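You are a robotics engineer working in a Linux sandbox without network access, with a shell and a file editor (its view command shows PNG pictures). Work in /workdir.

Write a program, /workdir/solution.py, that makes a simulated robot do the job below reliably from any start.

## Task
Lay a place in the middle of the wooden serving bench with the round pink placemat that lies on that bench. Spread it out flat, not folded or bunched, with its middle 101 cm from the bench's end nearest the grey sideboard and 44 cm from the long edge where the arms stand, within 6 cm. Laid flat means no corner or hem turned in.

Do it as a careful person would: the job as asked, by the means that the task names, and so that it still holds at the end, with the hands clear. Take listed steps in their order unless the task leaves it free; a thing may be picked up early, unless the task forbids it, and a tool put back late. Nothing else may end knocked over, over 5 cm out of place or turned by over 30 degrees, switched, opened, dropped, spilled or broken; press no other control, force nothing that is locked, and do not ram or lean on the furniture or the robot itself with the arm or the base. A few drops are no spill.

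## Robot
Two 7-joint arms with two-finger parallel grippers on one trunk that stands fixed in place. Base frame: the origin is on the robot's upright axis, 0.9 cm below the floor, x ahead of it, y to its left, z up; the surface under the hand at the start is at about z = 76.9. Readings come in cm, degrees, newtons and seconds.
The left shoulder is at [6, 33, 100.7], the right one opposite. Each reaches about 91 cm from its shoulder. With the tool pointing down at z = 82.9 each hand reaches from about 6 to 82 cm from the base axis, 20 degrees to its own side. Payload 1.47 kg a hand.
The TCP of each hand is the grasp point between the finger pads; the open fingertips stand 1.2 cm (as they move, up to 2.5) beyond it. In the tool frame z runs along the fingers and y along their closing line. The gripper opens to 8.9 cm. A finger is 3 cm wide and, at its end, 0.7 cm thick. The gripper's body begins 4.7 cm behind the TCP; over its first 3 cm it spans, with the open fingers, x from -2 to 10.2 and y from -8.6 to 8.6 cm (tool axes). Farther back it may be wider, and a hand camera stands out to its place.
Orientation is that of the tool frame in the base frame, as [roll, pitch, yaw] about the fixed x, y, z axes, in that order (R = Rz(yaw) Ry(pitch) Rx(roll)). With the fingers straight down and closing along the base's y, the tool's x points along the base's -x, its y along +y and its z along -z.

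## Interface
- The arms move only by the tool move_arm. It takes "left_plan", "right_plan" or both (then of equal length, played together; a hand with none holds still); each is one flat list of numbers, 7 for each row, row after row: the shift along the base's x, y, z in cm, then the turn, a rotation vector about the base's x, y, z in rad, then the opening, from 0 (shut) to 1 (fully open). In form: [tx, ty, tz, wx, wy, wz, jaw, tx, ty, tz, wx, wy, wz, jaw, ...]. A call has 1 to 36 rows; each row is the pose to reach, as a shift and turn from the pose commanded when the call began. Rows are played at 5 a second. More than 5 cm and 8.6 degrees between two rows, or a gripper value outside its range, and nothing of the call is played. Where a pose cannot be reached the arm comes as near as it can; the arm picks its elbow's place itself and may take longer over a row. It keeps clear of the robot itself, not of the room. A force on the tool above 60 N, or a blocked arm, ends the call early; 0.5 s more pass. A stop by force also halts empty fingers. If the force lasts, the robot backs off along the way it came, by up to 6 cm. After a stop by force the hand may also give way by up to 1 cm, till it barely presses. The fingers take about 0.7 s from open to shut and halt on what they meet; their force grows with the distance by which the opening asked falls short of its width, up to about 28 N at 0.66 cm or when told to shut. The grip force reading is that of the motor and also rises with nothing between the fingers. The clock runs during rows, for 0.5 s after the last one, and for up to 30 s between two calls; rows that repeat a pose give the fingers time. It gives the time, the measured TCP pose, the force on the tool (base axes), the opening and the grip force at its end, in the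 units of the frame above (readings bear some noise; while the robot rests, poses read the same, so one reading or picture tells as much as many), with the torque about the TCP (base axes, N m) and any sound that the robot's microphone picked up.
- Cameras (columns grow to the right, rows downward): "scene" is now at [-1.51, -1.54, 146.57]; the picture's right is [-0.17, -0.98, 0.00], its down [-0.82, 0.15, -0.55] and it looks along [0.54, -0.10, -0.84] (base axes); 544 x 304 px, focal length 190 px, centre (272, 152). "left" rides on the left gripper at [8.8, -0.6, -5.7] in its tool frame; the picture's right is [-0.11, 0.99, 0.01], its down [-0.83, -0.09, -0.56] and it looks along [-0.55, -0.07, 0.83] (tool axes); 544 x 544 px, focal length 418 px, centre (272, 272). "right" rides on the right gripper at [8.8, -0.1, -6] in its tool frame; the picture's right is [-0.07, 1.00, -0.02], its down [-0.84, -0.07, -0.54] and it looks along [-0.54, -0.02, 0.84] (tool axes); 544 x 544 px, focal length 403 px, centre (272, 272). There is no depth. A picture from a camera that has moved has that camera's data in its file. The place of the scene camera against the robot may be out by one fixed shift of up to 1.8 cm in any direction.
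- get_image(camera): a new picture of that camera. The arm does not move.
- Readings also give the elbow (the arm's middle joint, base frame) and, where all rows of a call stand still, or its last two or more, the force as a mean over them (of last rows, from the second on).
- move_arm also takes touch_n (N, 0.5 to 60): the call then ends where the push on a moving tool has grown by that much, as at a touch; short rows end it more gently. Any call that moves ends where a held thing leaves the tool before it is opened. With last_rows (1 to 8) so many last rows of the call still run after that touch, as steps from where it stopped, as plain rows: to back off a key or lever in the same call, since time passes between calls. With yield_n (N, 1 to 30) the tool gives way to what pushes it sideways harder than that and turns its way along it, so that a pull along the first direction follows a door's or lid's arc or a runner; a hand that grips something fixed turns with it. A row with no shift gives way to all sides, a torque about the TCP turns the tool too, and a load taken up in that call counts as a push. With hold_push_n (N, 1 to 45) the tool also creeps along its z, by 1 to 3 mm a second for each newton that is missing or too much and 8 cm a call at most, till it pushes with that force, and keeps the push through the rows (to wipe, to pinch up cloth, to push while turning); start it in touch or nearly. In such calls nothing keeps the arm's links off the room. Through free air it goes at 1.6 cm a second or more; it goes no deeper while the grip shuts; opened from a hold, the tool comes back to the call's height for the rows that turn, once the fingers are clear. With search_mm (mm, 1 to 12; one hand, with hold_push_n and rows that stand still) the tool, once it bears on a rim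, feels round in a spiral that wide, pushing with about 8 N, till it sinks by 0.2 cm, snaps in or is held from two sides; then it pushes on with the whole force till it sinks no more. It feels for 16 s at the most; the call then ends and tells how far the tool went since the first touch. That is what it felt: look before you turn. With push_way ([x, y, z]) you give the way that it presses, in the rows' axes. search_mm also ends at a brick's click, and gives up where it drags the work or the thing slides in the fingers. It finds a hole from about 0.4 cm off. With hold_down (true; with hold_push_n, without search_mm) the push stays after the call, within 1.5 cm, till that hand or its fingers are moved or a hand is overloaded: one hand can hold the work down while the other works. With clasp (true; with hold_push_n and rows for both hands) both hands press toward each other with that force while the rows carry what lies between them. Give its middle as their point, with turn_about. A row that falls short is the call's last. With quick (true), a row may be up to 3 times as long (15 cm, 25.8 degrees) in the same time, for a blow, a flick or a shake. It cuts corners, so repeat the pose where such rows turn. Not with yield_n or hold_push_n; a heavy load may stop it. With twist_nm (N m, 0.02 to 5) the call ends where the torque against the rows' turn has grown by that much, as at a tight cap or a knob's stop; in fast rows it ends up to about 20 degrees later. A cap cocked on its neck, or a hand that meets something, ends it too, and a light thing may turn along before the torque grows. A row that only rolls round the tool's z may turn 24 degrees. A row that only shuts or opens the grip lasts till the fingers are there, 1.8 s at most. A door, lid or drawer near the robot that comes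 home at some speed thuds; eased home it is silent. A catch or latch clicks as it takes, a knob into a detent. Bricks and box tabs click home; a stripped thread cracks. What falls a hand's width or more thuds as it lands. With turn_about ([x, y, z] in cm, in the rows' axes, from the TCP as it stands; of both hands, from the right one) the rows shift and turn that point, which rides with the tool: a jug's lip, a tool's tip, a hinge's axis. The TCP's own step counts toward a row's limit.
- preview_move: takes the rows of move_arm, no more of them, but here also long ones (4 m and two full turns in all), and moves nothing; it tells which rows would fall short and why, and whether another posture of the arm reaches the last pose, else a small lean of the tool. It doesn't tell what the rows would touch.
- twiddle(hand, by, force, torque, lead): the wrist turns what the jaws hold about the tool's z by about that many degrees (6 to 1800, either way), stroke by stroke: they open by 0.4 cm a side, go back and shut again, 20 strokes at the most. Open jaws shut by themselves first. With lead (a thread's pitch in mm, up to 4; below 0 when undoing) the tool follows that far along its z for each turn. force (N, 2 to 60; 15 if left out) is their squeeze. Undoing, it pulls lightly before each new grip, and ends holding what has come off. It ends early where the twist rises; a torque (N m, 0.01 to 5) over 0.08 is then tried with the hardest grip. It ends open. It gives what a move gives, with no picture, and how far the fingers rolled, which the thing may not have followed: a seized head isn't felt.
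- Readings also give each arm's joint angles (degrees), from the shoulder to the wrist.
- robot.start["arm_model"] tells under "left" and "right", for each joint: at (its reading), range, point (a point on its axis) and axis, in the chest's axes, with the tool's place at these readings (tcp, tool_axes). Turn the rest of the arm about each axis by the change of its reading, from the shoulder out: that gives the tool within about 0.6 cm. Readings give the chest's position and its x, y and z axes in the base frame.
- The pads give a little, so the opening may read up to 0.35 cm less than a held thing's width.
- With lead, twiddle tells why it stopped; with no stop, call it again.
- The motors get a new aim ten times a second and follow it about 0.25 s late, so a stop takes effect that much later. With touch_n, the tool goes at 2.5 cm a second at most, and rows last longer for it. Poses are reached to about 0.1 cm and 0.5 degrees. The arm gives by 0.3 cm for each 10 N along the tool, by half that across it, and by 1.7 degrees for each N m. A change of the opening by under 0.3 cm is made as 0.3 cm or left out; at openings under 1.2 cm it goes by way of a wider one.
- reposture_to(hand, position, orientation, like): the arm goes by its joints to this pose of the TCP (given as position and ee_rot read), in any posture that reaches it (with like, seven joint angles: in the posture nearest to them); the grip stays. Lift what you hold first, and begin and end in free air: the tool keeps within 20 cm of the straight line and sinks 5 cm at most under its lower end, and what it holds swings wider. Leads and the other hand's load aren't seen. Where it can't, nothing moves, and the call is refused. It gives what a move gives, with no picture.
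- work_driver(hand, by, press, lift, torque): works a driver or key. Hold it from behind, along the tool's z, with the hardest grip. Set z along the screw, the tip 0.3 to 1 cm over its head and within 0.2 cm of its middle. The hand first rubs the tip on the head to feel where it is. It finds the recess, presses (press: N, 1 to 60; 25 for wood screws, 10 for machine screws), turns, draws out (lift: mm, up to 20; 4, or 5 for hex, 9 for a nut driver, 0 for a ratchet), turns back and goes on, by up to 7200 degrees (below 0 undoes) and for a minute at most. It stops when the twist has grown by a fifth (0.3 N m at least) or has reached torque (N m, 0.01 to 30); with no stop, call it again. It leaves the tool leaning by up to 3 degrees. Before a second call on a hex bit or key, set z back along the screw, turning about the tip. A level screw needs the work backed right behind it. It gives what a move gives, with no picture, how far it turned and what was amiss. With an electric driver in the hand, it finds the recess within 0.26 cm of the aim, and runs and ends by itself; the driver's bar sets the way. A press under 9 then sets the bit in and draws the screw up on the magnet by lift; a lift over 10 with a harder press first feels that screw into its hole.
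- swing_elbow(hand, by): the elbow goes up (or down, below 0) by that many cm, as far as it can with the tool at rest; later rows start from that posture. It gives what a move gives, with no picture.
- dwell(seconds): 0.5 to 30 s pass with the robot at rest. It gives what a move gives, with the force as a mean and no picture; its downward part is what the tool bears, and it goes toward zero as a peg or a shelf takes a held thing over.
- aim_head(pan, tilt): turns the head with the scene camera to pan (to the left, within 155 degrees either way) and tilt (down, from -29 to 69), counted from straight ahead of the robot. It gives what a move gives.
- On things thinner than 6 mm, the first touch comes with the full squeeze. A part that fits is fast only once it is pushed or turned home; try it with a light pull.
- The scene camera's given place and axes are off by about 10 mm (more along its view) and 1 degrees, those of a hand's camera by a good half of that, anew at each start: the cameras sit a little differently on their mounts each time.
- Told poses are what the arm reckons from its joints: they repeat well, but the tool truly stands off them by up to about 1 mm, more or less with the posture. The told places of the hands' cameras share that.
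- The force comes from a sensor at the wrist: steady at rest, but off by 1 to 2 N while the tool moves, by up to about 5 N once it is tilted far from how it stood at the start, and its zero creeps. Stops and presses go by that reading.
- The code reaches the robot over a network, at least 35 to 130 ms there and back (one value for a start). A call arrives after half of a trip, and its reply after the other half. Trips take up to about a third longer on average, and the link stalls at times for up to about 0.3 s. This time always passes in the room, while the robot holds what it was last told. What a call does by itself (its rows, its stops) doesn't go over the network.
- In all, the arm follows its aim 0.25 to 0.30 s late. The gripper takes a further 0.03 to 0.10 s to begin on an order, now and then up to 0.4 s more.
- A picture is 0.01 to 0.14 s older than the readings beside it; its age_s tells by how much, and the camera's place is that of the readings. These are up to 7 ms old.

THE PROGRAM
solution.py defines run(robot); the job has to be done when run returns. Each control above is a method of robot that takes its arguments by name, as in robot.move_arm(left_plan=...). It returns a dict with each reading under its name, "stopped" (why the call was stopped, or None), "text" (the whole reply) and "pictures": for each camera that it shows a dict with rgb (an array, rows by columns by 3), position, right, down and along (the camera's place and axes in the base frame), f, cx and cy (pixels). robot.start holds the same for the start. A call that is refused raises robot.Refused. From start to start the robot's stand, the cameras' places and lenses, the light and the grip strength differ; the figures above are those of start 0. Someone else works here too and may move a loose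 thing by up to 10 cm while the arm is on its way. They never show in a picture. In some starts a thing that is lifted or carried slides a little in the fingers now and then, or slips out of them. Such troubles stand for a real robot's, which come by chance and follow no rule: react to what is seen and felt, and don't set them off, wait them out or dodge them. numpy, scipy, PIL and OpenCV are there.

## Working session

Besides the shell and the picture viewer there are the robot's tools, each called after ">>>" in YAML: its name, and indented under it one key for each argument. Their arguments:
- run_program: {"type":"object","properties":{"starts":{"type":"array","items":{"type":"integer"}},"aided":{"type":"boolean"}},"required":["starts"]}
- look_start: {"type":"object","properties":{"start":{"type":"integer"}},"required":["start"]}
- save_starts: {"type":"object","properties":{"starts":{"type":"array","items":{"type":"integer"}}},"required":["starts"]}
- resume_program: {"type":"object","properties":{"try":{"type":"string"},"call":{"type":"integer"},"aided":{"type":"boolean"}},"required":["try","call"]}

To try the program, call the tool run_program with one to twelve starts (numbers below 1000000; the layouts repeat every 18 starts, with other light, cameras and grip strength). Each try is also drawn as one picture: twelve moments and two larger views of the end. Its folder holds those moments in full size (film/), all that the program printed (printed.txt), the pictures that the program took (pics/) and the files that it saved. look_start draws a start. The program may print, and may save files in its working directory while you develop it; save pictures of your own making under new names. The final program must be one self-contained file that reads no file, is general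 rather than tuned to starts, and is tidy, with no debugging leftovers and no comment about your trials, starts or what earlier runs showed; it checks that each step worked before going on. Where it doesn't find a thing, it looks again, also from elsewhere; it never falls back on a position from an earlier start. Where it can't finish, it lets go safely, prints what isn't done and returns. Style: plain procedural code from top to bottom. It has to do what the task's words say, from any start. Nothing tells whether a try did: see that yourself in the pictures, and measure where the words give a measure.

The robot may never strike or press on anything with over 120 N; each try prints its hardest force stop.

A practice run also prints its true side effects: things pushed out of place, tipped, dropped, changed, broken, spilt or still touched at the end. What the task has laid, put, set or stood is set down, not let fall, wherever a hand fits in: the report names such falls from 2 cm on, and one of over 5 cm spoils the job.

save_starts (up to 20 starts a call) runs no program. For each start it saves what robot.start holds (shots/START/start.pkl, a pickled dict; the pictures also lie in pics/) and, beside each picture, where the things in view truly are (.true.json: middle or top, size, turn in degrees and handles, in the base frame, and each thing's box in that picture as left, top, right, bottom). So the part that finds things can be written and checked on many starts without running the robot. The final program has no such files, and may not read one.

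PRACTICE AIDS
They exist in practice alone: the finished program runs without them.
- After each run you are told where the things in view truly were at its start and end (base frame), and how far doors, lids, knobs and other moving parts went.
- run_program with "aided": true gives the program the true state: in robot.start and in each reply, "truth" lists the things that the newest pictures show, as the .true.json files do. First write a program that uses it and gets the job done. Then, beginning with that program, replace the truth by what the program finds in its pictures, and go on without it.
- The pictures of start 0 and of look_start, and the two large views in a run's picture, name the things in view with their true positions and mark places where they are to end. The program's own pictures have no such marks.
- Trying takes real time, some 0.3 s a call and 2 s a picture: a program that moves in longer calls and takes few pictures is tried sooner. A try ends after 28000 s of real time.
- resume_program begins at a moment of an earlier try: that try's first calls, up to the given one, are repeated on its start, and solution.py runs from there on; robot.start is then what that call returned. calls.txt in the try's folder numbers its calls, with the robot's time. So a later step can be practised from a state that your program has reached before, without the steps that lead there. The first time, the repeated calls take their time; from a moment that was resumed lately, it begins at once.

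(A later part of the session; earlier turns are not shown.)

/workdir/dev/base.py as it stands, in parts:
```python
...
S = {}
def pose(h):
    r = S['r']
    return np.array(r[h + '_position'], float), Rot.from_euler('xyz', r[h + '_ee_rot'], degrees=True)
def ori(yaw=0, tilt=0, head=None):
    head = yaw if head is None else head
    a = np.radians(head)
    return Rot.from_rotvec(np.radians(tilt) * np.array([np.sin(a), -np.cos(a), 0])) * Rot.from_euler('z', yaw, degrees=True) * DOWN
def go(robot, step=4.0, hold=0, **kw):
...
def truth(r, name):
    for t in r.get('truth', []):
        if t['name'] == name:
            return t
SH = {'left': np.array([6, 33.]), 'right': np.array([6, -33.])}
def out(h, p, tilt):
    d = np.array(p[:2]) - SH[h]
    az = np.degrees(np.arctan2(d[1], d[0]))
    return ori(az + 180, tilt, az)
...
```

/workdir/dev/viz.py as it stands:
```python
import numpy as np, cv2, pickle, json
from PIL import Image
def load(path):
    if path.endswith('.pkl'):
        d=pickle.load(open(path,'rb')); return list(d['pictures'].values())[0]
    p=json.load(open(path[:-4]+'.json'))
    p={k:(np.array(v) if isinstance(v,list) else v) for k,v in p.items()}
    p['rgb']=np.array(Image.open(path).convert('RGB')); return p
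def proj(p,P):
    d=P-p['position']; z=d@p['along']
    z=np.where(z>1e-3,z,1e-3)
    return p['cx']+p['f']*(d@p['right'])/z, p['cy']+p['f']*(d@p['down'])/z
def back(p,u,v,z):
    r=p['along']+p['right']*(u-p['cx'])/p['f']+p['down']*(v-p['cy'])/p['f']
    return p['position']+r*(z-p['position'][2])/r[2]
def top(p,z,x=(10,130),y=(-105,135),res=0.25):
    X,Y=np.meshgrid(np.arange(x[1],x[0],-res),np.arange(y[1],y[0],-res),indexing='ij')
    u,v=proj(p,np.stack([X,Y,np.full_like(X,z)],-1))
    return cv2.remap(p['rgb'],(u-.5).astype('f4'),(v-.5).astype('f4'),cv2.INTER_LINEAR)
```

>>> run_program:
  starts: [5]
  aided: true

```text
start 5: the program ran to its end; ended at 89 s after 44 calls; force stops 0; side effects: none; picture: runs/005_start5/film.png
truly, at the start (base frame, cm): round placemat middle [66.6, -43.3, 76.4], its own corners [[78.8, -57.1, 76.4], [80.5, -31.0, 76.4], [54.4, -29.3, 76.4], [52.7, -55.5, 76.4]], 100% lying open; serving bench middle top [70.2, 4.1, 76.3], turned 86.0 degrees; flamingo figure middle [36.8, -24.7, 88.8], turned 120.0 degrees; plastic cup middle [35.9, 12.1, 81.3], turned 114.0 degrees; plastic cup middle [38.8, -1.2, 81.3], turned 88.0 degrees; plastic cup middle [46.7, 26.4, 81.3], turned 48.0 degrees; succulent middle [38.0, -44.4, 81.6], turned 55.0 degrees; plastic cup middle [37.6, -11.2, 81.3], turned 122.0 degrees; water jug middle [40.4, 40.1, 86.8], turned 106.0 degrees; bud vase middle [27.9, -59.3, 83.8], turned 130.0 degrees
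truly, at the end (base frame, cm): round placemat middle [63.0, -25.4, 76.4], its own corners [[66.7, -43.5, 76.4], [81.1, -21.7, 76.4], [59.3, -7.3, 76.4], [44.9, -29.2, 76.4]], 100% lying open; serving bench middle top [70.2, 4.1, 76.3], turned 86.0 degrees; water jug middle [40.4, 40.1, 86.8], turned 106.0 degrees; lantern button middle [40.8, 63.1, 92.0], slid to -0.0 (shut 0.0, open 0.2)
truly, parts that move: lantern button slides from 0 (shut) to 2 (open) mm: -0 at the start, -0 to -0 on the way, -0 at the end
as far along as the tool got []
t 69.0 right aim [ 62.4 -19.   79.3] at [62.51, -18.9, 79.27] [179.6, -19.9, 16.6] F [-2.5, -0.6, 4.1] gap 0.0 q [150.0, -36.9, -136.3, 116.4, -56.5, 24.5, 36.7] el [25.69, -40.23, 121.91] None []
   MAT s3a ([69.8, -18.4, 76.4], 76.5, 1.0, [[73.6, -36.3, 76.4], [87.7, -14.3, 76.4], [65.7, -0.4, 76.4], [52.1, -22.6, 76.4]])
t 71.8 right aim [ 62.5 -18.9  99.3] at [62.45, -19.0, 99.11] [179.6, -19.9, 16.6] F [-0.6, -0.2, -0.5] gap 0.0 q [127.8, -20.2, -107.3, 110.1, -27.7, 46.0, 15.9] el [17.11, -39.11, 127.7] None []
t 73.8 right aim [ 61.4 -18.9 125. ] at [61.36, -18.85, 125.03] [-179.6, -33.2, -0.1] F [-1.1, -0.2, -0.5] gap 0.0 q [93.7, -4.9, -71.7, 84.6, -17.1, 66.1, 23.5] el [10.99, -33.6, 130.0] None []
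   MAT r3 ([69.7, -18.3, 76.4], 76.5, 1.0, [[73.6, -36.3, 76.4], [87.7, -14.3, 76.4], [65.7, -0.2, 76.4], [51.7, -22.4, 76.4]])
STROKE (-9, -9) (-7, -7) [ 69.7 -18.3  76.4]
t 76.2 right aim [ 60.7 -27.3 101.3] at [60.73, -27.35, 101.22] [179.5, -19.8, 6.0] F [-0.4, -0.4, -0.1] gap 0.0 q [100.5, -16.8, -88.4, 114.9, -25.2, 47.8, 17.5] el [12.71, -40.21, 128.8] None []
t 77.9 right aim [ 60.7 -27.3  81.3] at [60.67, -27.23, 81.35] [180.0, -20.1, 5.8] F [-1.1, 0.3, 0.0] gap 0.0 q [134.8, -30.3, -130.2, 124.2, -55.6, 23.7, 40.1] el [21.29, -42.8, 124.3] None []
t 80.4 right aim [ 60.7 -27.3  76.3] at [60.77, -27.34, 79.21] [-180.0, -20.0, 5.7] F [-0.9, 0.0, 0.7] gap 0.0 q [137.7, -33.0, -134.0, 123.3, -60.4, 22.2, 43.7] el [22.6, -43.01, 123.3] stopped in row 9 (right hand): the force on the tool changed by as much as was asked; the commanded pose now lies on the row's line, as far along as the tool got []
t 84.0 right aim [ 53.8 -34.3  79.2] at [54.26, -34.12, 79.16] [-179.8, -20.5, 6.0] F [1.9, 2.3, 10.9] gap 0.0 q [120.0, -24.4, -129.5, 137.8, -60.3, 12.7, 36.4] el [17.11, -44.1, 126.0] None []
   MAT s4a ([63.4, -25.1, 76.4], 76.5, 1.0, [[67.3, -43.2, 76.4], [81.5, -21.2, 76.4], [59.5, -7.0, 76.4], [45.3, -29.0, 76.4]])
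t 86.8 right aim [ 54.3 -34.1  99.2] at [53.93, -34.24, 98.58] [-179.8, -19.9, 5.9] F [-0.8, 0.2, 0.0] gap 0.0 q [67.6, -28.7, -64.0, 131.2, -34.4, 45.9, 17.0] el [5.8, -45.9, 127.5] None []
t 89.3 right aim [ 64.7 -18.3 125. ] at [64.73, -18.4, 125.07] [-179.9, -33.1, 0.0] F [-1.2, -0.3, 0.0] gap 0.0 q [74.3, 12.7, -67.8, 76.0, 6.7, 66.3, 9.5] el [13.01, -26.19, 128.79] None []
   MAT r4 ([63.0, -25.4, 76.4], 76.5, 1.0, [[66.7, -43.5, 76.4], [81.1, -21.7, 76.4], [59.3, -7.3, 76.4], [44.9, -29.2, 76.4]])
```

```bash
cd /workdir; grep -E "MAT|STROKE" runs/005_start5/printed.txt | cut -c1-200; grep -B1 "MAT s" runs/005_start5/printed.txt | grep "^t" | cut -c1-230; python3 -c "
import sys; sys.path.insert(0,'dev')
from viz import *
ims=[load(f'runs/005_start5/{f}.pkl')['rgb'] for f in ['r0','r1','r2','r3','r4']]
ims.append(cv2.resize(load('runs/005_start5/s2a.pkl')['rgb'][50:250,230:430],(544,544)))
Image.fromarray(np.vstack([np.hstack(ims[:3]),np.hstack(ims[3:])])).save('pics/m.png')
"
```

```text
STROKE (0, 0) (0, 10) [ 66.6 -43.3  76.4]
   MAT s0a ([67.0, -33.3, 76.4], 76.5, 1.0, [[78.3, -48.0, 76.4], [81.6, -22.0, 76.4], [55.6, -18.7, 76.4], [52.3, -44.7, 76.4]])
   MAT r0 ([66.8, -33.2, 76.4], 76.5, 1.0, [[78.1, -47.8, 76.4], [81.5, -21.9, 76.4], [55.5, -18.6, 76.4], [52.2, -44.6, 76.4]])
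STROKE (-12, 0) (0, 10) [ 66.8 -33.2  76.4]
   MAT s1a ([65.9, -27.8, 76.4], 76.5, 1.0, [[71.3, -45.5, 76.4], [83.6, -22.4, 76.4], [60.4, -10.1, 76.4], [48.4, -33.2, 76.4]])
   MAT r1 ([65.9, -27.8, 76.4], 76.5, 1.0, [[71.3, -45.5, 76.4], [83.6, -22.4, 76.4], [60.5, -10.1, 76.4], [48.3, -33.2, 76.4]])
STROKE (0, -13) (0, 10) [ 65.9 -27.8  76.4]
   MAT s2a ([66.5, -18.9, 76.4], 76.6, 1.0, [[71.0, -36.3, 76.4], [84.2, -14.1, 76.4], [61.5, -1.1, 76.4], [48.9, -24.1, 76.4]])
   MAT r2 ([66.4, -18.9, 76.4], 76.5, 1.0, [[71.3, -36.7, 76.4], [84.2, -14.0, 76.4], [61.5, -1.1, 76.4], [48.6, -23.8, 76.4]])
STROKE (-12, 0) (8, 0) [ 66.4 -18.9  76.4]
   MAT s3a ([69.8, -18.4, 76.4], 76.5, 1.0, [[73.6, -36.3, 76.4], [87.7, -14.3, 76.4], [65.7, -0.4, 76.4], [52.1, -22.6, 76.4]])
   MAT r3 ([69.7, -18.3, 76.4], 76.5, 1.0, [[73.6, -36.3, 76.4], [87.7, -14.3, 76.4], [65.7, -0.2, 76.4], [51.7, -22.4, 76.4]])
STROKE (-9, -9) (-7, -7) [ 69.7 -18.3  76.4]
   MAT s4a ([63.4, -25.1, 76.4], 76.5, 1.0, [[67.3, -43.2, 76.4], [81.5, -21.2, 76.4], [59.5, -7.0, 76.4], [45.3, -29.0, 76.4]])
   MAT r4 ([63.0, -25.4, 76.4], 76.5, 1.0, [[66.7, -43.5, 76.4], [81.1, -21.7, 76.4], [59.3, -7.3, 76.4], [44.9, -29.2, 76.4]])
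t 19.7 right aim [ 66.6 -33.3  79.3] at [66.87, -33.34, 79.3] [179.6, -20.4, -9.5] F [-0.4, -1.7, 5.8] gap 0.0 q [32.3, 35.7, -31.8, 112.7, 35.6, 19.5, -13.8] el [24.99, -24.3, 121.91] None []
t 36.8 right aim [ 54.9 -23.2  79.3] at [54.92, -23.27, 79.32] [-179.8, -19.9, -0.5] F [-0.5, -1.5, 4.9] gap 0.0 q [51.6, 19.6, -34.7, 137.7, 31.5, 8.2, -9.7] el [17.02, -23.9, 126.8] None []
t 53.8 right aim [ 65.9 -30.8  79.4] at [66.09, -30.95, 79.3] [179.9, -20.2, -7.4] F [-1.3, -1.8, 5.0] gap 0.0 q [139.9, -40.3, -134.9, 111.2, -62.8, 30.9, 53.3] el [24.99, -44.2, 120.7] None []
t 69.0 right aim [ 62.4 -19.   79.3] at [62.51, -18.9, 79.27] [179.6, -19.9, 16.6] F [-2.5, -0.6, 4.1] gap 0.0 q [150.0, -36.9, -136.3, 116.4, -56.5, 24.5, 36.7] el [25.69, -40.23, 121.91] None []
t 84.0 right aim [ 53.8 -34.3  79.2] at [54.26, -34.12, 79.16] [-179.8, -20.5, 6.0] F [1.9, 2.3, 10.9] gap 0.0 q [120.0, -24.4, -129.5, 137.8, -60.3, 12.7, 36.4] el [17.11, -44.1, 126.0] None []
```

View /workdir/pics/m.png

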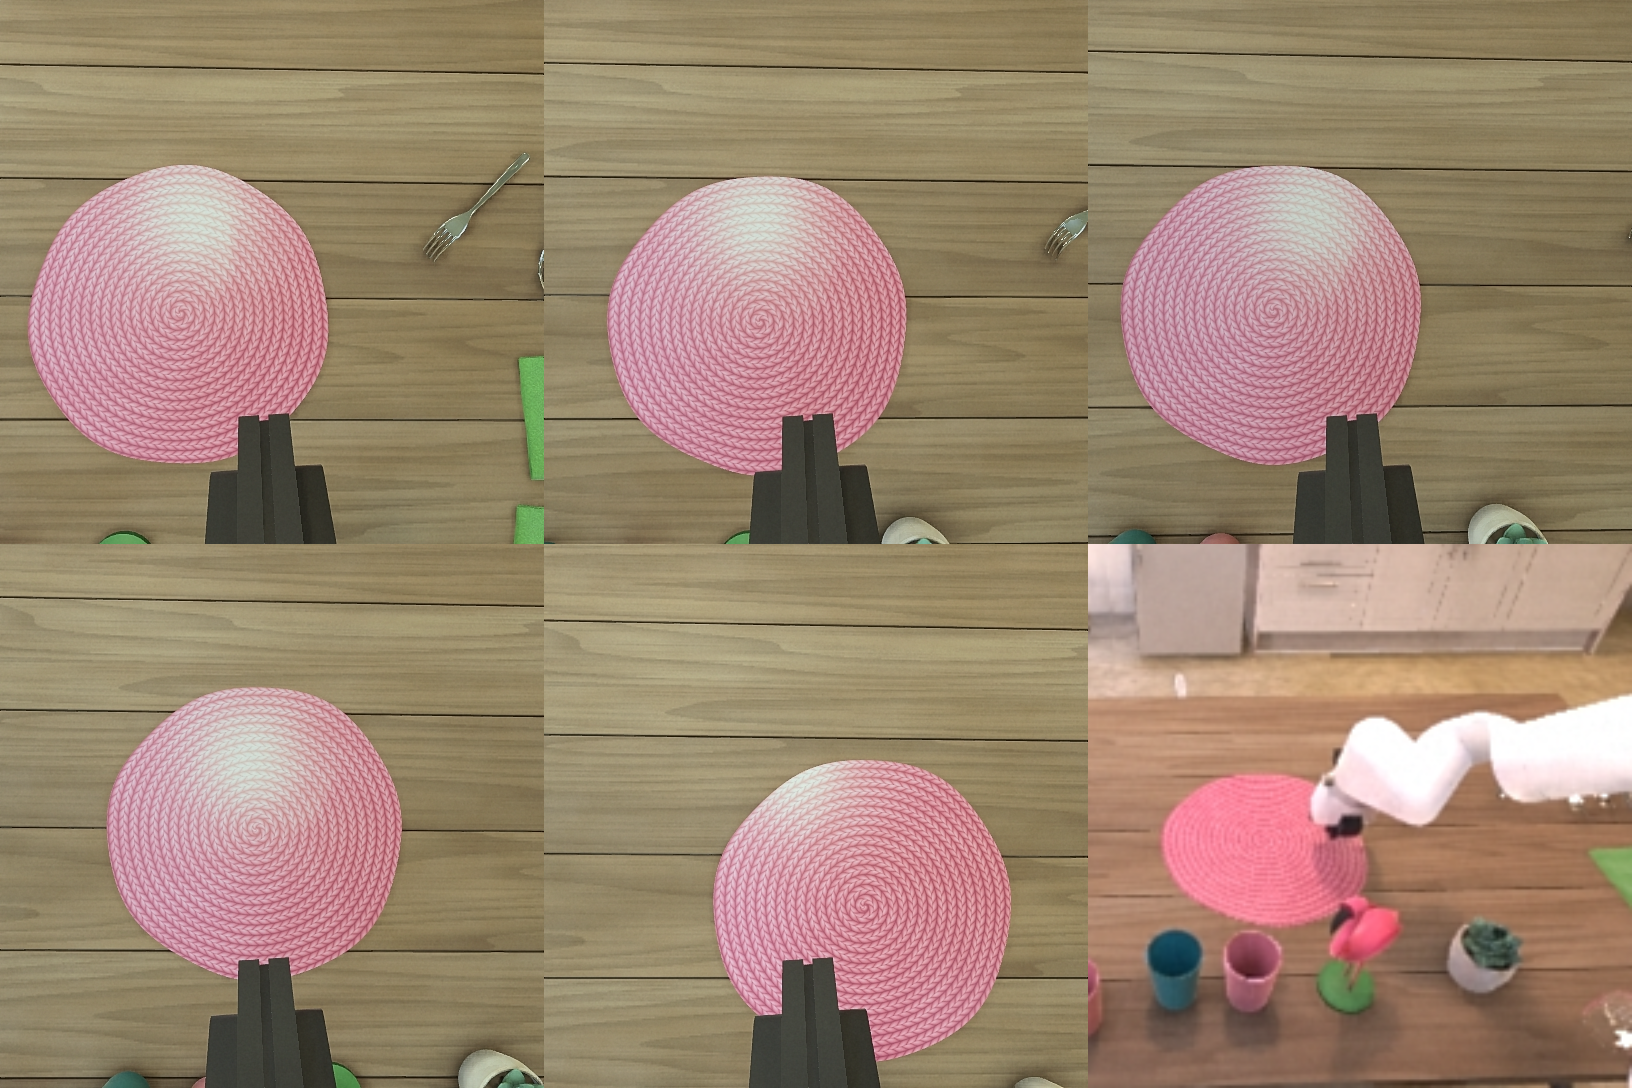

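```bash
cd /workdir; ls . dev runs; python3 -c "
import pickle,numpy as np
from scipy.spatial.transform import Rotation as Rot
for s in range(18):
    d=pickle.load(open(f'shots/{s}/start.pkl','rb')); o=[]
    for h in ['left','right']:
        p=d['pictures'][h]; R=Rot.from_euler('xyz',d[h+'_ee_rot'],degrees=True).inv()
        o+= [p['f'],R.apply(p['position']-d[h+'_position']).round(1),R.apply(p['along']).round(2)]
    print(s,*o)
"
cat >> dev/base.py <<'EOF'
def mount(start, h):
    p = start['pictures'][h]; R = Rot.from_euler('xyz', start[h + '_ee_rot'], degrees=True).inv()
    return R.apply(p['position'] - start[h + '_position']), R * Rot.from_matrix(np.column_stack([p['right'], p['down'], p['along']]))
def view(robot, h, eye, at):
    t, Rc = mount(robot.start, h)
    eye = np.array(eye, float); al = np.array(at, float) - eye; al /= np.linalg.norm(al)
    ri = np.cross([-1, 0, 0], al); ri /= np.linalg.norm(ri)
    R = Rot.from_matrix(np.column_stack([ri, np.cross(al, ri), al])) * Rc.inv()
    return eye - R.apply(t), R, 0
EOF
cat dev/base.py > solution.py; cat >> solution.py <<'EOF'
def pic(robot, cam, tag):
    r = robot.get_image(camera=cam)
    t = truth(r, 'round placemat')
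    S.setdefault('log', []).append((tag, cam, r['pictures'][cam], r['truth']))
    print('   MAT', tag, cam, t and (t['centre'], t['top_z'], t['lies_open']))
    if t: S['m'] = np.array(t['centre'][:2])
def lean(h, p):
    reach = np.linalg.norm(p - SH[h])
    for t in range(0, 31):
        if reach - 7.6 * np.cos(np.radians(t)) - 24.7 * np.sin(np.radians(t)) <= 58.5: break
    return t
def run(robot):
    S['r'] = robot.start
    g = np.array(truth(robot.start, 'serving bench middle')['top']); zt = g[2]; g = g[:2]
    print('START', truth(robot.start, 'round placemat')['centre'], g)
    l, r = pose('left')[0], pose('right')[0]
    go(robot, left=([l[0], l[1], 120], None, 1), right=([r[0], r[1], 120], None, 1))
    go(robot, left=([42, 28, 124], ori(90), 0), right=([42, -45, 124], ori(-90), 0))
    H = 136
    for i, (le, la, re, ra) in enumerate([((42, 22), (42, 15), (42, -72), (44, -84)), ((56, 15), (52, 0), (52, -50), (48, -62)), ((58, 15), (66, -20), (60, -33), (62, -33))]):
        go(robot, left=view(robot, 'left', (*le, H), (*la, 76)), right=view(robot, 'right', (*re, H), (*ra, 76)))
        pic(robot, 'left', f'v{i}'); pic(robot, 'right', f'v{i}')
    robot.aim_head(pan=-5, tilt=45)
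    for k in range(4):
        m = S['m']; dist = np.linalg.norm(g - m); d = (g - m) / dist
        if dist < 1.5: break
        if np.linalg.norm(m + 12 * d - SH['left']) < 76:
            h, w = 'left', 'right'
            a = next(a for a in range(3, 13) if np.linalg.norm(m + a * d - SH['left']) < 72 or a == 12)
            p = m + a * d; L = dist
        else:
            h, w = 'right', 'left'
            p = m + 3 * d
            L = next(L for L in range(5, 60) if np.linalg.norm(m + (L + 12) * d - SH['left']) < max(72, np.linalg.norm(p + L * d - SH['right'])))
        q = p + L * d
        R = out(h, (p + q) / 2, max(lean(h, p), lean(h, q)))
        wy = max(p[1], q[1]) + 35 if w == 'left' else min(p[1], q[1]) - 35
        print('STROKE', h, p, q, max(lean(h, p), lean(h, q)))
        go(robot, **{h: ([*p, zt + 32], R, 0), w: view(robot, w, (58, wy, H), (*(m + L / 2 * d), zt))})
        pic(robot, w, f's{k}hover')
        go(robot, **{h: ([*p, zt + 6], R, 0)})
        go(robot, step=0.3, touch_n=3, **{h: ([*p, zt], R, 0)})
        pic(robot, w, f's{k}touch')
        if np.linalg.norm(S['m'] - m) < 2.5:
            n = int(np.ceil(L / 14))
            for j in range(n):
                go(robot, step=0.5, hold_push_n=4, **{h: (pose(h)[0] + [*(L / n * d), 0], None, 0)})
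                pic(robot, w, f's{k}drag{j}')
        else:
            print('MOVED', m, S['m'])
        go(robot, step=3, **{h: ([*pose(h)[0][:2], zt + 32], None, 0)})
        m = S['m']
        go(robot, left=view(robot, 'left', (58, m[1] + 24, H), (*m, zt)), right=view(robot, 'right', (58, m[1] - 24, H), (*m, zt)))
        pic(robot, 'left', f's{k}after'); pic(robot, 'right', f's{k}after')
    print('END', S['m'] - g)
    pickle.dump((robot.start['truth'], S['log']), open('log.pkl', 'wb'))
EOF
```

```text
.:
dev
pics
runs
shots
solution.py
start0

dev:
base.py
viz.py

runs:
002_start1
003_start0
004_start0
005_start5
0 418.0 [ 8.8 -0.5 -5.8] [-0.55 -0.07  0.83] 402.8 [ 8.8 -0.  -6.1] [-0.54 -0.02  0.84]
1 457.5 [ 9.2  0.7 -6. ] [-0.52  0.06  0.85] 431.9 [ 9.2  0.4 -5.8] [-0.5  -0.03  0.86]
2 413.4 [ 9.2  0.3 -5.8] [-0.46  0.    0.89] 489.1 [ 8.2  0.3 -5.8] [-0.56  0.05  0.83]
3 456.3 [ 9.1  0.1 -6.2] [-0.49  0.04  0.87] 463.0 [ 8.6 -0.  -6. ] [-0.54  0.06  0.84]
4 507.4 [ 8.6 -0.4 -6.1] [-0.45 -0.06  0.89] 453.7 [ 8.5 -0.6 -6. ] [-0.53 -0.01  0.85]
5 483.0 [ 8.9  0.5 -6.2] [-0.58 -0.02  0.82] 471.9 [ 9.5  0.4 -6.4] [-0.48  0.02  0.88]
6 443.6 [ 9.1 -0.3 -5.9] [-0.57 -0.03  0.82] 489.9 [ 8.8  0.2 -6. ] [-0.58 -0.05  0.81]
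7 459.9 [ 8.5 -0.2 -5.7] [-0.54 -0.04  0.84] 466.5 [ 8.7  0.6 -6.3] [-0.57  0.06  0.82]
8 497.5 [ 8.8 -0.1 -6. ] [-0.52 -0.07  0.85] 498.5 [ 8.9  0.  -6.4] [-0.51  0.    0.86]
9 406.3 [ 9.4  0.7 -6.1] [-0.56 -0.    0.83] 419.9 [ 9.1 -0.1 -5.8] [-0.52  0.05  0.85]
10 402.0 [ 9.4  0.3 -6.3] [-0.47 -0.02  0.88] 440.0 [ 8.3  0.3 -5.9] [-0.58 -0.01  0.82]
11 407.1 [ 9.1 -0.1 -6.1] [-0.5  -0.05  0.86] 480.6 [ 8.6 -0.4 -6.2] [-0.53 -0.01  0.85]
12 404.2 [ 8.8  0.1 -6. ] [-0.55  0.03  0.83] 422.9 [ 8.5  0.1 -5.7] [-0.53  0.02  0.85]
13 509.4 [ 8.9 -0.3 -6.4] [-0.48 -0.07  0.87] 503.2 [ 9.1  0.2 -6.2] [-0.51  0.07  0.86]
14 403.5 [ 9.  -0.1 -5.9] [-0.5   0.01  0.87] 408.2 [ 8.8  0.5 -6.1] [-0.55 -0.06  0.83]
15 457.5 [ 8.9  0.6 -6.2] [-0.5  -0.01  0.87] 488.5 [ 9.2 -0.3 -6. ] [-0.54  0.05  0.84]
16 471.8 [ 9.   0.6 -6.2] [-0.5   0.03  0.86] 472.8 [ 8.7  0.6 -6.1] [-0.5  -0.06  0.87]
17 439.5 [ 9.3  0.5 -6.3] [-0.56 -0.    0.83] 461.4 [ 9.2  0.4 -5.9] [-0.52  0.    0.85]
```

>>> run_program:
  starts: [0,3,14]
  aided: true

```text
start 0: the program ran to its end; ended at 65 s after 38 calls; force stops 0; side effects: none; picture: runs/006_start0/film.png
truly, at the start (base frame, cm): round placemat middle [75.6, -31.4, 77.0], its own corners [[89.9, -43.1, 77.0], [87.4, -17.1, 77.0], [61.3, -19.6, 77.0], [63.9, -45.7, 77.0]], 100% lying open; serving bench middle top [71.5, 15.9, 76.9], turned 96.0 degrees; flamingo figure middle [40.2, -15.1, 89.4], turned 150.0 degrees; plastic cup middle [48.4, -7.7, 81.9], turned 111.0 degrees; succulent middle [40.3, -33.8, 82.2], turned 102.0 degrees; plastic cup middle [36.4, 20.2, 81.9], turned 46.0 degrees; plastic cup middle [37.1, 5.9, 81.9], turned 80.0 degrees; plastic cup middle [44.9, 34.0, 81.9], turned 129.0 degrees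; water jug middle [36.3, 46.7, 87.4], turned 116.0 degrees; bud vase middle [47.5, -52.2, 84.4], turned 42.0 degrees
truly, at the end (base frame, cm): round placemat middle [71.5, 15.9, 77.0], its own corners [[84.3, 2.7, 77.0], [84.7, 28.8, 77.0], [58.6, 29.2, 77.0], [58.2, 3.0, 77.0]], 100% lying open; serving bench middle top [71.5, 15.9, 76.9], turned 96.0 degrees; flamingo figure middle [40.2, -15.1, 89.4], turned 150.0 degrees
 129.49] None []
   MAT s0after left ([73.3, -7.5, 77.0], 77.1, 1.0)
   MAT s0after right ([73.3, -7.5, 77.0], 77.1, 1.0)
STROKE left [72.37964201  4.46465383] [70.57964201 27.86465383] 16
t 43.0 left aim [ 72.4   4.5 108.9] at [71.95, 4.69, 109.27] [179.7, -16.6, -13.6] F [0.1, -0.3, 0.1] gap 0.0 q [24.0, 52.3, 0.6, 22.7, -3.2, 88.5, 10.2] el [30.11, 22.2, 114.4] None []
t 43.0 right aim [ 56.1 -25.6 126.7] at [56.03, -25.74, 126.63] [-141.6, -39.8, -22.7] F [-0.5, 0.1, -0.2] gap 0.0 q [21.1, -25.2, -14.9, 115.6, 19.4, 40.6, 3.8] el [-0.89, -37.09, 129.42] None []
   MAT s1hover right ([73.3, -7.5, 77.0], 77.1, 1.0)
t 46.0 left aim [72.4  4.5 82.9] at [72.47, 4.38, 82.97] [179.8, -16.2, -14.7] F [0.2, -0.2, 0.0] gap 0.0 q [23.7, 47.8, 0.2, 74.8, -3.8, 41.4, 11.6] el [29.11, 22.89, 116.51] None []
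t 49.2 left aim [72.4  4.5 76.9] at [72.35, 4.4, 79.85] [-179.6, -16.0, -14.3] F [0.4, -0.3, 0.7] gap 0.0 q [24.3, 50.5, -0.5, 75.3, -4.2, 38.6, 12.8] el [29.7, 22.39, 115.33] stopped in row 13 (left hand): the force on the tool changed by as much as was asked; the commanded pose now lies on the row's line, as far along as the tool got []
   MAT s1touch right ([73.3, -7.5, 77.0], 77.1, 1.0)
t 54.8 left aim [71.4 16.1 79.8] at [71.71, 15.97, 79.81] [-180.0, -16.1, -14.3] F [0.3, -1.9, 4.9] gap 0.0 q [13.1, 41.7, 1.7, 91.2, -2.2, 31.0, 1.6] el [28.81, 27.5, 119.11] None []
   MAT s1drag0 right ([72.5, 4.1, 77.0], 77.1, 1.0)
t 60.3 left aim [70.8 27.7 79.8] at [70.85, 27.74, 79.81] [-179.9, -16.0, -14.3] F [0.3, -1.7, 4.8] gap 0.0 q [0.3, 37.0, 4.3, 99.5, 0.6, 27.8, -11.4] el [27.78, 32.5, 120.91] None []
   MAT s1drag1 right ([71.6, 15.8, 77.0], 77.1, 1.0)
t 63.0 left aim [ 70.8  27.7 108.9] at [70.61, 27.79, 108.45] [-179.9, -15.7, -14.3] F [0.1, -0.2, -0.6] gap 0.0 q [0.2, 22.6, 4.7, 72.9, 0.8, 69.1, -10.1] el [22.11, 32.52, 125.7] None []
t 65.0 left aim [ 56.1  34.6 127.1] at [56.14, 34.59, 127.02] [144.9, -38.4, 28.0] F [0.4, -0.5, -0.6] gap 0.0 q [-7.8, -22.6, -1.7, 111.1, 29.6, 49.6, -5.0] el [-0.41, 32.29, 129.81] None []
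t 65.0 right aim [ 56.1  -4.7 126. ] at [56.16, -4.77, 126.06] [-151.7, -42.5, -16.3] F [-0.3, -0.3, -0.3] gap 0.0 q [15.0, -11.8, 14.2, 104.3, -5.3, 38.1, 38.1] el [4.71, -32.0, 130.42] None []
   MAT s1after left ([71.5, 15.9, 77.0], 77.1, 1.0)
   MAT s1after right ([71.5, 15.9, 77.0], 77.1, 1.0)
solution.py:88: RuntimeWarning: invalid value encountered in divide
  m = S['m']; dist = np.linalg.norm(g - m); d = (g - m) / dist
END [0. 0.]

start 3: the program ran to its end; ended at 62 s after 38 calls; force stops 0; side effects: none; picture: runs/006_start3/film.png
truly, at the start (base frame, cm): round placemat middle [74.7, -28.4, 75.4], its own corners [[88.7, -40.5, 75.4], [86.8, -14.4, 75.4], [60.7, -16.3, 75.4], [62.6, -42.5, 75.4]], 100% lying open; serving bench middle top [71.7, 19.0, 75.3], turned 94.0 degrees; flamingo figure middle [44.4, -16.4, 87.7], turned 109.0 degrees; plastic cup middle [45.8, -2.6, 80.3], turned 143.0 degrees; succulent middle [39.6, -28.4, 80.5], turned 130.0 degrees; plastic cup middle [36.5, 23.1, 80.3], turned 118.0 degrees; plastic cup middle [48.1, 11.9, 80.3], turned 124.0 degrees; plastic cup middle [37.8, 34.2, 80.3], turned 38.0 degrees; water jug middle [37.2, 50.5, 85.8], turned 114.0 degrees
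truly, at the end (base frame, cm): round placemat middle [71.4, 18.8, 75.4], its own corners [[83.3, 4.8, 75.4], [85.4, 30.8, 75.4], [59.3, 32.9, 75.4], [57.3, 6.8, 75.4]], 100% lying open; serving bench middle top [71.7, 19.0, 75.3], turned 94.0 degrees; flamingo figure middle [44.4, -16.4, 87.7], turned 109.0 degrees
7] [-146.8, -42.6, -18.6] F [-0.1, 0.3, 0.0] gap 0.0 q [30.1, -26.5, -22.9, 115.1, 9.5, 40.3, 5.7] el [-0.51, -39.2, 129.09] None []
   MAT s0after left ([73.1, -7.6, 75.4], 75.4, 1.0)
   MAT s0after right ([73.1, -7.6, 75.4], 75.4, 1.0)
STROKE left [72.469294    4.38341395] [71.069294   30.98341395] 16
t 39.5 left aim [ 72.5   4.4 107.3] at [72.44, 4.34, 107.23] [-179.9, -16.1, -12.9] F [-0.4, -0.6, -0.6] gap 0.0 q [20.4, 51.1, 14.0, 29.0, -15.1, 85.0, 14.2] el [29.9, 22.71, 115.1] None []
t 39.5 right aim [ 56.  -25.2 127.3] at [56.02, -25.18, 127.38] [-136.6, -37.9, -25.1] F [-0.2, 0.1, 0.1] gap 0.0 q [32.9, -26.8, -23.9, 115.3, 16.3, 39.5, 8.0] el [-0.39, -39.61, 129.0] None []
   MAT s1hover right ([73.1, -7.6, 75.4], 75.4, 1.0)
t 41.8 left aim [72.5  4.4 81.3] at [72.52, 4.41, 81.35] [-179.8, -16.0, -13.4] F [-0.2, -0.5, 0.0] gap 0.0 q [15.8, 50.2, 11.8, 74.1, -17.6, 41.6, 20.6] el [30.51, 24.88, 115.5] None []
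t 45.0 left aim [72.5  4.4 75.3] at [72.48, 4.36, 78.2] [-179.9, -16.0, -13.4] F [-0.2, -0.7, 0.5] gap 0.0 q [16.3, 53.2, 11.0, 74.2, -18.2, 38.5, 21.1] el [31.21, 24.59, 114.1] stopped in row 13 (left hand): the force on the tool changed by as much as was asked; the commanded pose now lies on the row's line, as far along as the tool got []
   MAT s1touch right ([73.1, -7.6, 75.4], 75.4, 1.0)
t 51.1 left aim [71.8 17.7 78.2] at [71.96, 17.43, 78.17] [180.0, -16.3, -13.4] F [0.2, -2.4, 4.4] gap 0.0 q [2.4, 44.1, 12.8, 91.4, -16.4, 29.8, 10.1] el [30.0, 30.78, 118.21] None []
   MAT s1drag0 right ([72.2, 5.4, 75.4], 75.4, 1.0)
t 57.2 left aim [71.3 30.7 78.2] at [71.3, 30.82, 78.15] [-179.9, -16.3, -13.4] F [0.4, -2.2, 4.8] gap 0.0 q [-12.8, 40.5, 15.7, 98.6, -13.2, 26.7, -4.5] el [28.63, 36.69, 119.69] None []
   MAT s1drag1 right ([71.4, 18.8, 75.4], 75.4, 1.0)
t 60.1 left aim [ 71.3  30.8 107.3] at [71.14, 30.93, 106.95] [-179.8, -16.0, -13.4] F [-0.2, -0.6, -0.5] gap 0.0 q [-14.0, 23.8, 20.0, 75.1, -5.8, 66.5, -8.6] el [22.31, 35.2, 125.51] None []
t 62.1 left aim [ 55.2  39.6 125.9] at [55.15, 39.66, 125.77] [155.2, -39.1, 14.1] F [-0.8, -1.5, -0.7] gap 0.0 q [-28.8, -19.5, 7.7, 106.0, 36.2, 61.8, -23.9] el [2.1, 30.0, 130.1] None []
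t 62.1 right aim [ 56.   -1.2 126.6] at [56.05, -1.33, 126.57] [-147.4, -41.0, -18.0] F [-0.1, 0.3, 0.1] gap 0.0 q [27.0, -8.6, 6.2, 101.3, -7.8, 37.2, 43.0] el [6.37, -32.1, 130.51] None []
   MAT s1after left ([71.4, 18.8, 75.4], 75.4, 1.0)
   MAT s1after right ([71.4, 18.8, 75.4], 75.4, 1.0)
END [-0.3 -0.2]

start 14: the program ran to its end; ended at 69 s after 40 calls; force stops 0; side effects: none; picture: runs/006_start14/film.png
truly, at the start (base frame, cm): round placemat middle [64.5, -43.9, 75.3], its own corners [[76.0, -58.3, 75.3], [78.8, -32.3, 75.3], [52.8, -29.4, 75.3], [50.0, -55.5, 75.3]], 100% lying open; serving bench middle top [70.1, 3.3, 75.2], turned 84.0 degrees; plastic cup middle [39.7, 7.8, 80.2], turned 55.0 degrees; flamingo figure middle [38.4, -23.7, 87.6], turned 143.0 degrees; plastic cup middle [36.0, -4.0, 80.2], turned 110.0 degrees; plastic cup middle [47.3, 24.5, 80.2], turned 40.0 degrees; plastic cup middle [43.6, -12.0, 80.2], turned 33.0 degrees; succulent middle [33.4, -37.1, 80.4], turned 50.0 degrees; water jug middle [41.9, 40.6, 85.7], turned 104.0 degrees; bud vase middle [25.3, -51.5, 82.7], turned 125.0 degrees
truly, at the end (base frame, cm): round placemat middle [69.8, 3.2, 75.3], its own corners [[80.2, -12.0, 75.3], [85.0, 13.6, 75.3], [59.3, 18.5, 75.3], [54.5, -7.3, 75.3]], 100% lying open; serving bench middle top [70.1, 3.3, 75.2], turned 84.0 degrees; flamingo figure middle [38.4, -23.7, 87.6], turned 143.0 degrees
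22] [-156.0, -37.3, -22.0] F [0.4, 0.6, 0.1] gap 0.0 q [25.2, -24.3, -21.3, 109.5, -0.5, 50.6, 16.3] el [-0.09, -37.99, 129.42] None []
   MAT s0after left ([68.2, -12.3, 75.3], 75.3, 1.0)
   MAT s0after right ([68.2, -12.3, 75.3], 75.3, 1.0)
STROKE left [69.65081737 -0.38802582] [71.55081737 15.21197418] 15
t 49.3 left aim [ 69.7  -0.4 107.2] at [69.68, -0.29, 107.28] [179.9, -15.1, -21.9] F [0.0, -0.4, -0.4] gap 0.0 q [19.6, 51.3, 29.6, 30.3, -26.3, 86.6, 12.2] el [29.4, 21.91, 115.42] None []
t 49.3 right aim [ 55.7 -30.3 126.8] at [55.58, -30.34, 126.88] [-149.6, -35.5, -25.6] F [-0.1, 0.5, -0.1] gap 0.0 q [26.5, -24.9, -21.6, 109.8, 3.6, 49.5, 17.6] el [-0.22, -38.29, 129.3] None []
   MAT s1hover right ([68.2, -12.3, 75.3], 75.3, 1.0)
t 52.3 left aim [69.7 -0.4 81.2] at [69.6, -0.52, 81.18] [-179.9, -15.0, -21.5] F [0.1, -0.2, -0.1] gap 0.0 q [9.5, 52.8, 27.9, 74.0, -32.7, 45.3, 23.9] el [31.39, 26.3, 114.7] None []
t 55.5 left aim [69.7 -0.4 75.2] at [69.73, -0.44, 78.14] [-179.9, -15.0, -21.5] F [0.0, -0.3, 0.8] gap 0.0 q [10.2, 55.7, 26.4, 73.7, -33.6, 42.5, 24.4] el [32.0, 25.9, 113.29] stopped in row 13 (left hand): the force on the tool changed by as much as was asked; the commanded pose now lies on the row's line, as far along as the tool got []
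   MAT s1touch right ([68.2, -12.3, 75.3], 75.3, 1.0)
t 59.5 left aim [70.7  7.4 78.1] at [70.78, 7.13, 78.1] [179.9, -15.3, -21.5] F [0.3, -1.9, 4.4] gap 0.0 q [1.4, 51.3, 26.9, 82.6, -32.5, 37.7, 18.7] el [31.69, 30.01, 115.39] None []
   MAT s1drag0 right ([69.0, -4.7, 75.3], 75.3, 1.0)
t 63.6 left aim [71.7 14.9 78.1] at [71.72, 14.92, 78.07] [179.7, -15.1, -21.5] F [0.1, -2.1, 5.3] gap 0.0 q [-7.3, 48.8, 27.9, 87.6, -30.6, 35.4, 11.0] el [31.18, 33.8, 116.5] None []
   MAT s1drag1 right ([69.8, 3.1, 75.3], 75.3, 1.0)
t 66.4 left aim [ 71.7  14.9 107.2] at [71.69, 15.15, 106.69] [179.8, -14.8, -21.5] F [0.3, -0.1, -0.5] gap 0.0 q [-5.4, 35.1, 33.6, 61.2, -18.9, 73.8, 2.2] el [26.6, 31.98, 122.2] None []
t 68.5 left aim [ 54.9  23.7 126.2] at [54.86, 23.69, 126.33] [154.1, -39.1, 11.3] F [0.0, -0.5, -0.1] gap 0.0 q [-30.1, -26.0, 25.3, 109.3, 38.2, 56.8, -11.6] el [-0.31, 26.72, 129.09] None []
t 68.5 right aim [ 55.9 -16.7 126.4] at [55.88, -16.82, 126.32] [-155.2, -38.3, -22.8] F [0.3, 0.5, 0.2] gap 0.0 q [24.1, -18.6, -3.9, 107.3, -7.6, 47.1, 37.0] el [2.1, -35.1, 130.1] None []
   MAT s1after left ([69.8, 3.2, 75.3], 75.3, 1.0)
   MAT s1after right ([69.8, 3.2, 75.3], 75.3, 1.0)
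END [-0.3 -0.1]
```

View /workdir/runs/006_start3/film.png

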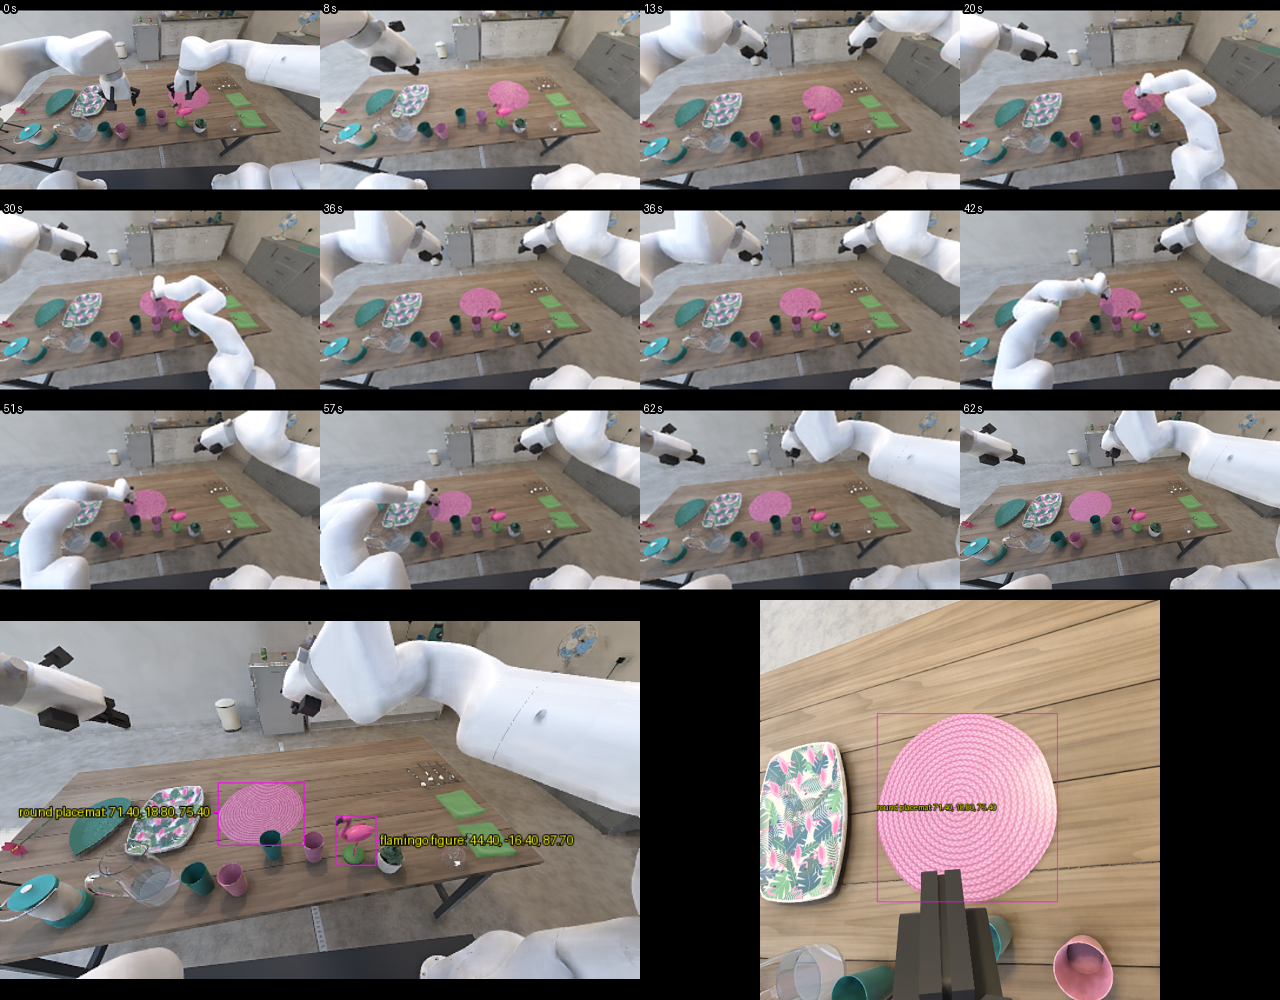

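```bash
cd /workdir; python3 -c "
import sys; sys.path.insert(0,'dev')
from viz import *
t,log=pickle.load(open('runs/006_start14/log.pkl','rb'))
ims=[]
for tag,cam,p,tr in log[:15]:
    im=cv2.resize(p['rgb'],(340,340),interpolation=cv2.INTER_AREA); cv2.putText(im,tag+cam,(5,15),0,.5,(0,0,255),1); ims.append(im)
Image.fromarray(np.vstack([np.hstack(ims[i:i+5]) for i in (0,5,10)])).save('pics/m.png')
"
```

```text
(no output)
```

View /workdir/pics/m.png

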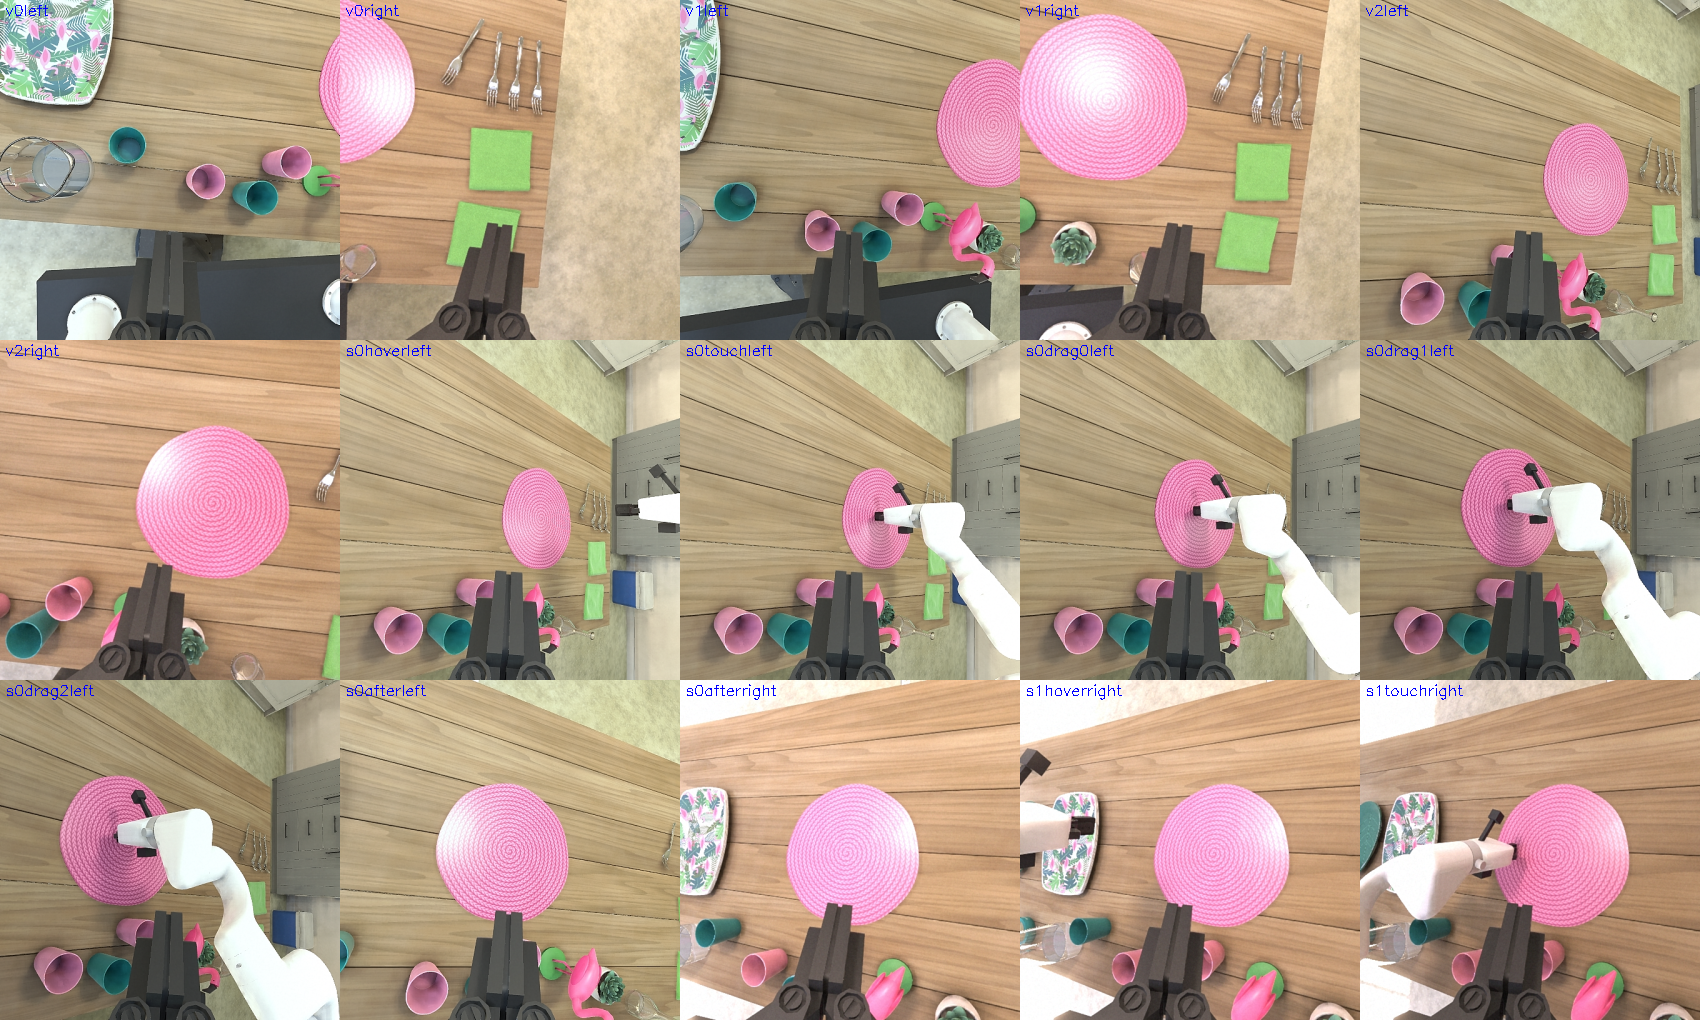

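```bash
cd /workdir; python3 - <<'EOF'
s=open('solution.py').read()
s=s.replace("S = {}\n","S = {}\nimport builtins\ndef print(*a):\n    with open('dbg.txt','a') as f: builtins.print(*a,file=f)\n    if a[0] in ('MOVED','END'): builtins.print(*a)\n",1)
s=s.replace("zt + 32","zt + 22")
s=s.replace("(*(m + L / 2 * d), zt)","(*(m + L / 2 * d - [6, 0]), zt)").replace("(*m, zt))","(m[0] - 6, m[1], zt))")
s=s.replace("((42, 22), (42, 15), (42, -72), (44, -84)), ((56, 15), (52, 0), (52, -50), (48, -62)), ((58, 15), (66, -20), (60, -33), (62, -33))",
 "((40, 22), (34, 15), (36, -72), (32, -80)), ((58, 15), (62, 8), (52, -52), (54, -76)), ((58, 15), (62, -25), (58, -33), (60, -35))")
s=s.replace("d = (g - m) / dist","d = (g - m) / max(dist, 1e-6)")
open('solution.py','w').write(s); open('dev/aided.py','w').write(s)
EOF
```

```text
(no output)
```

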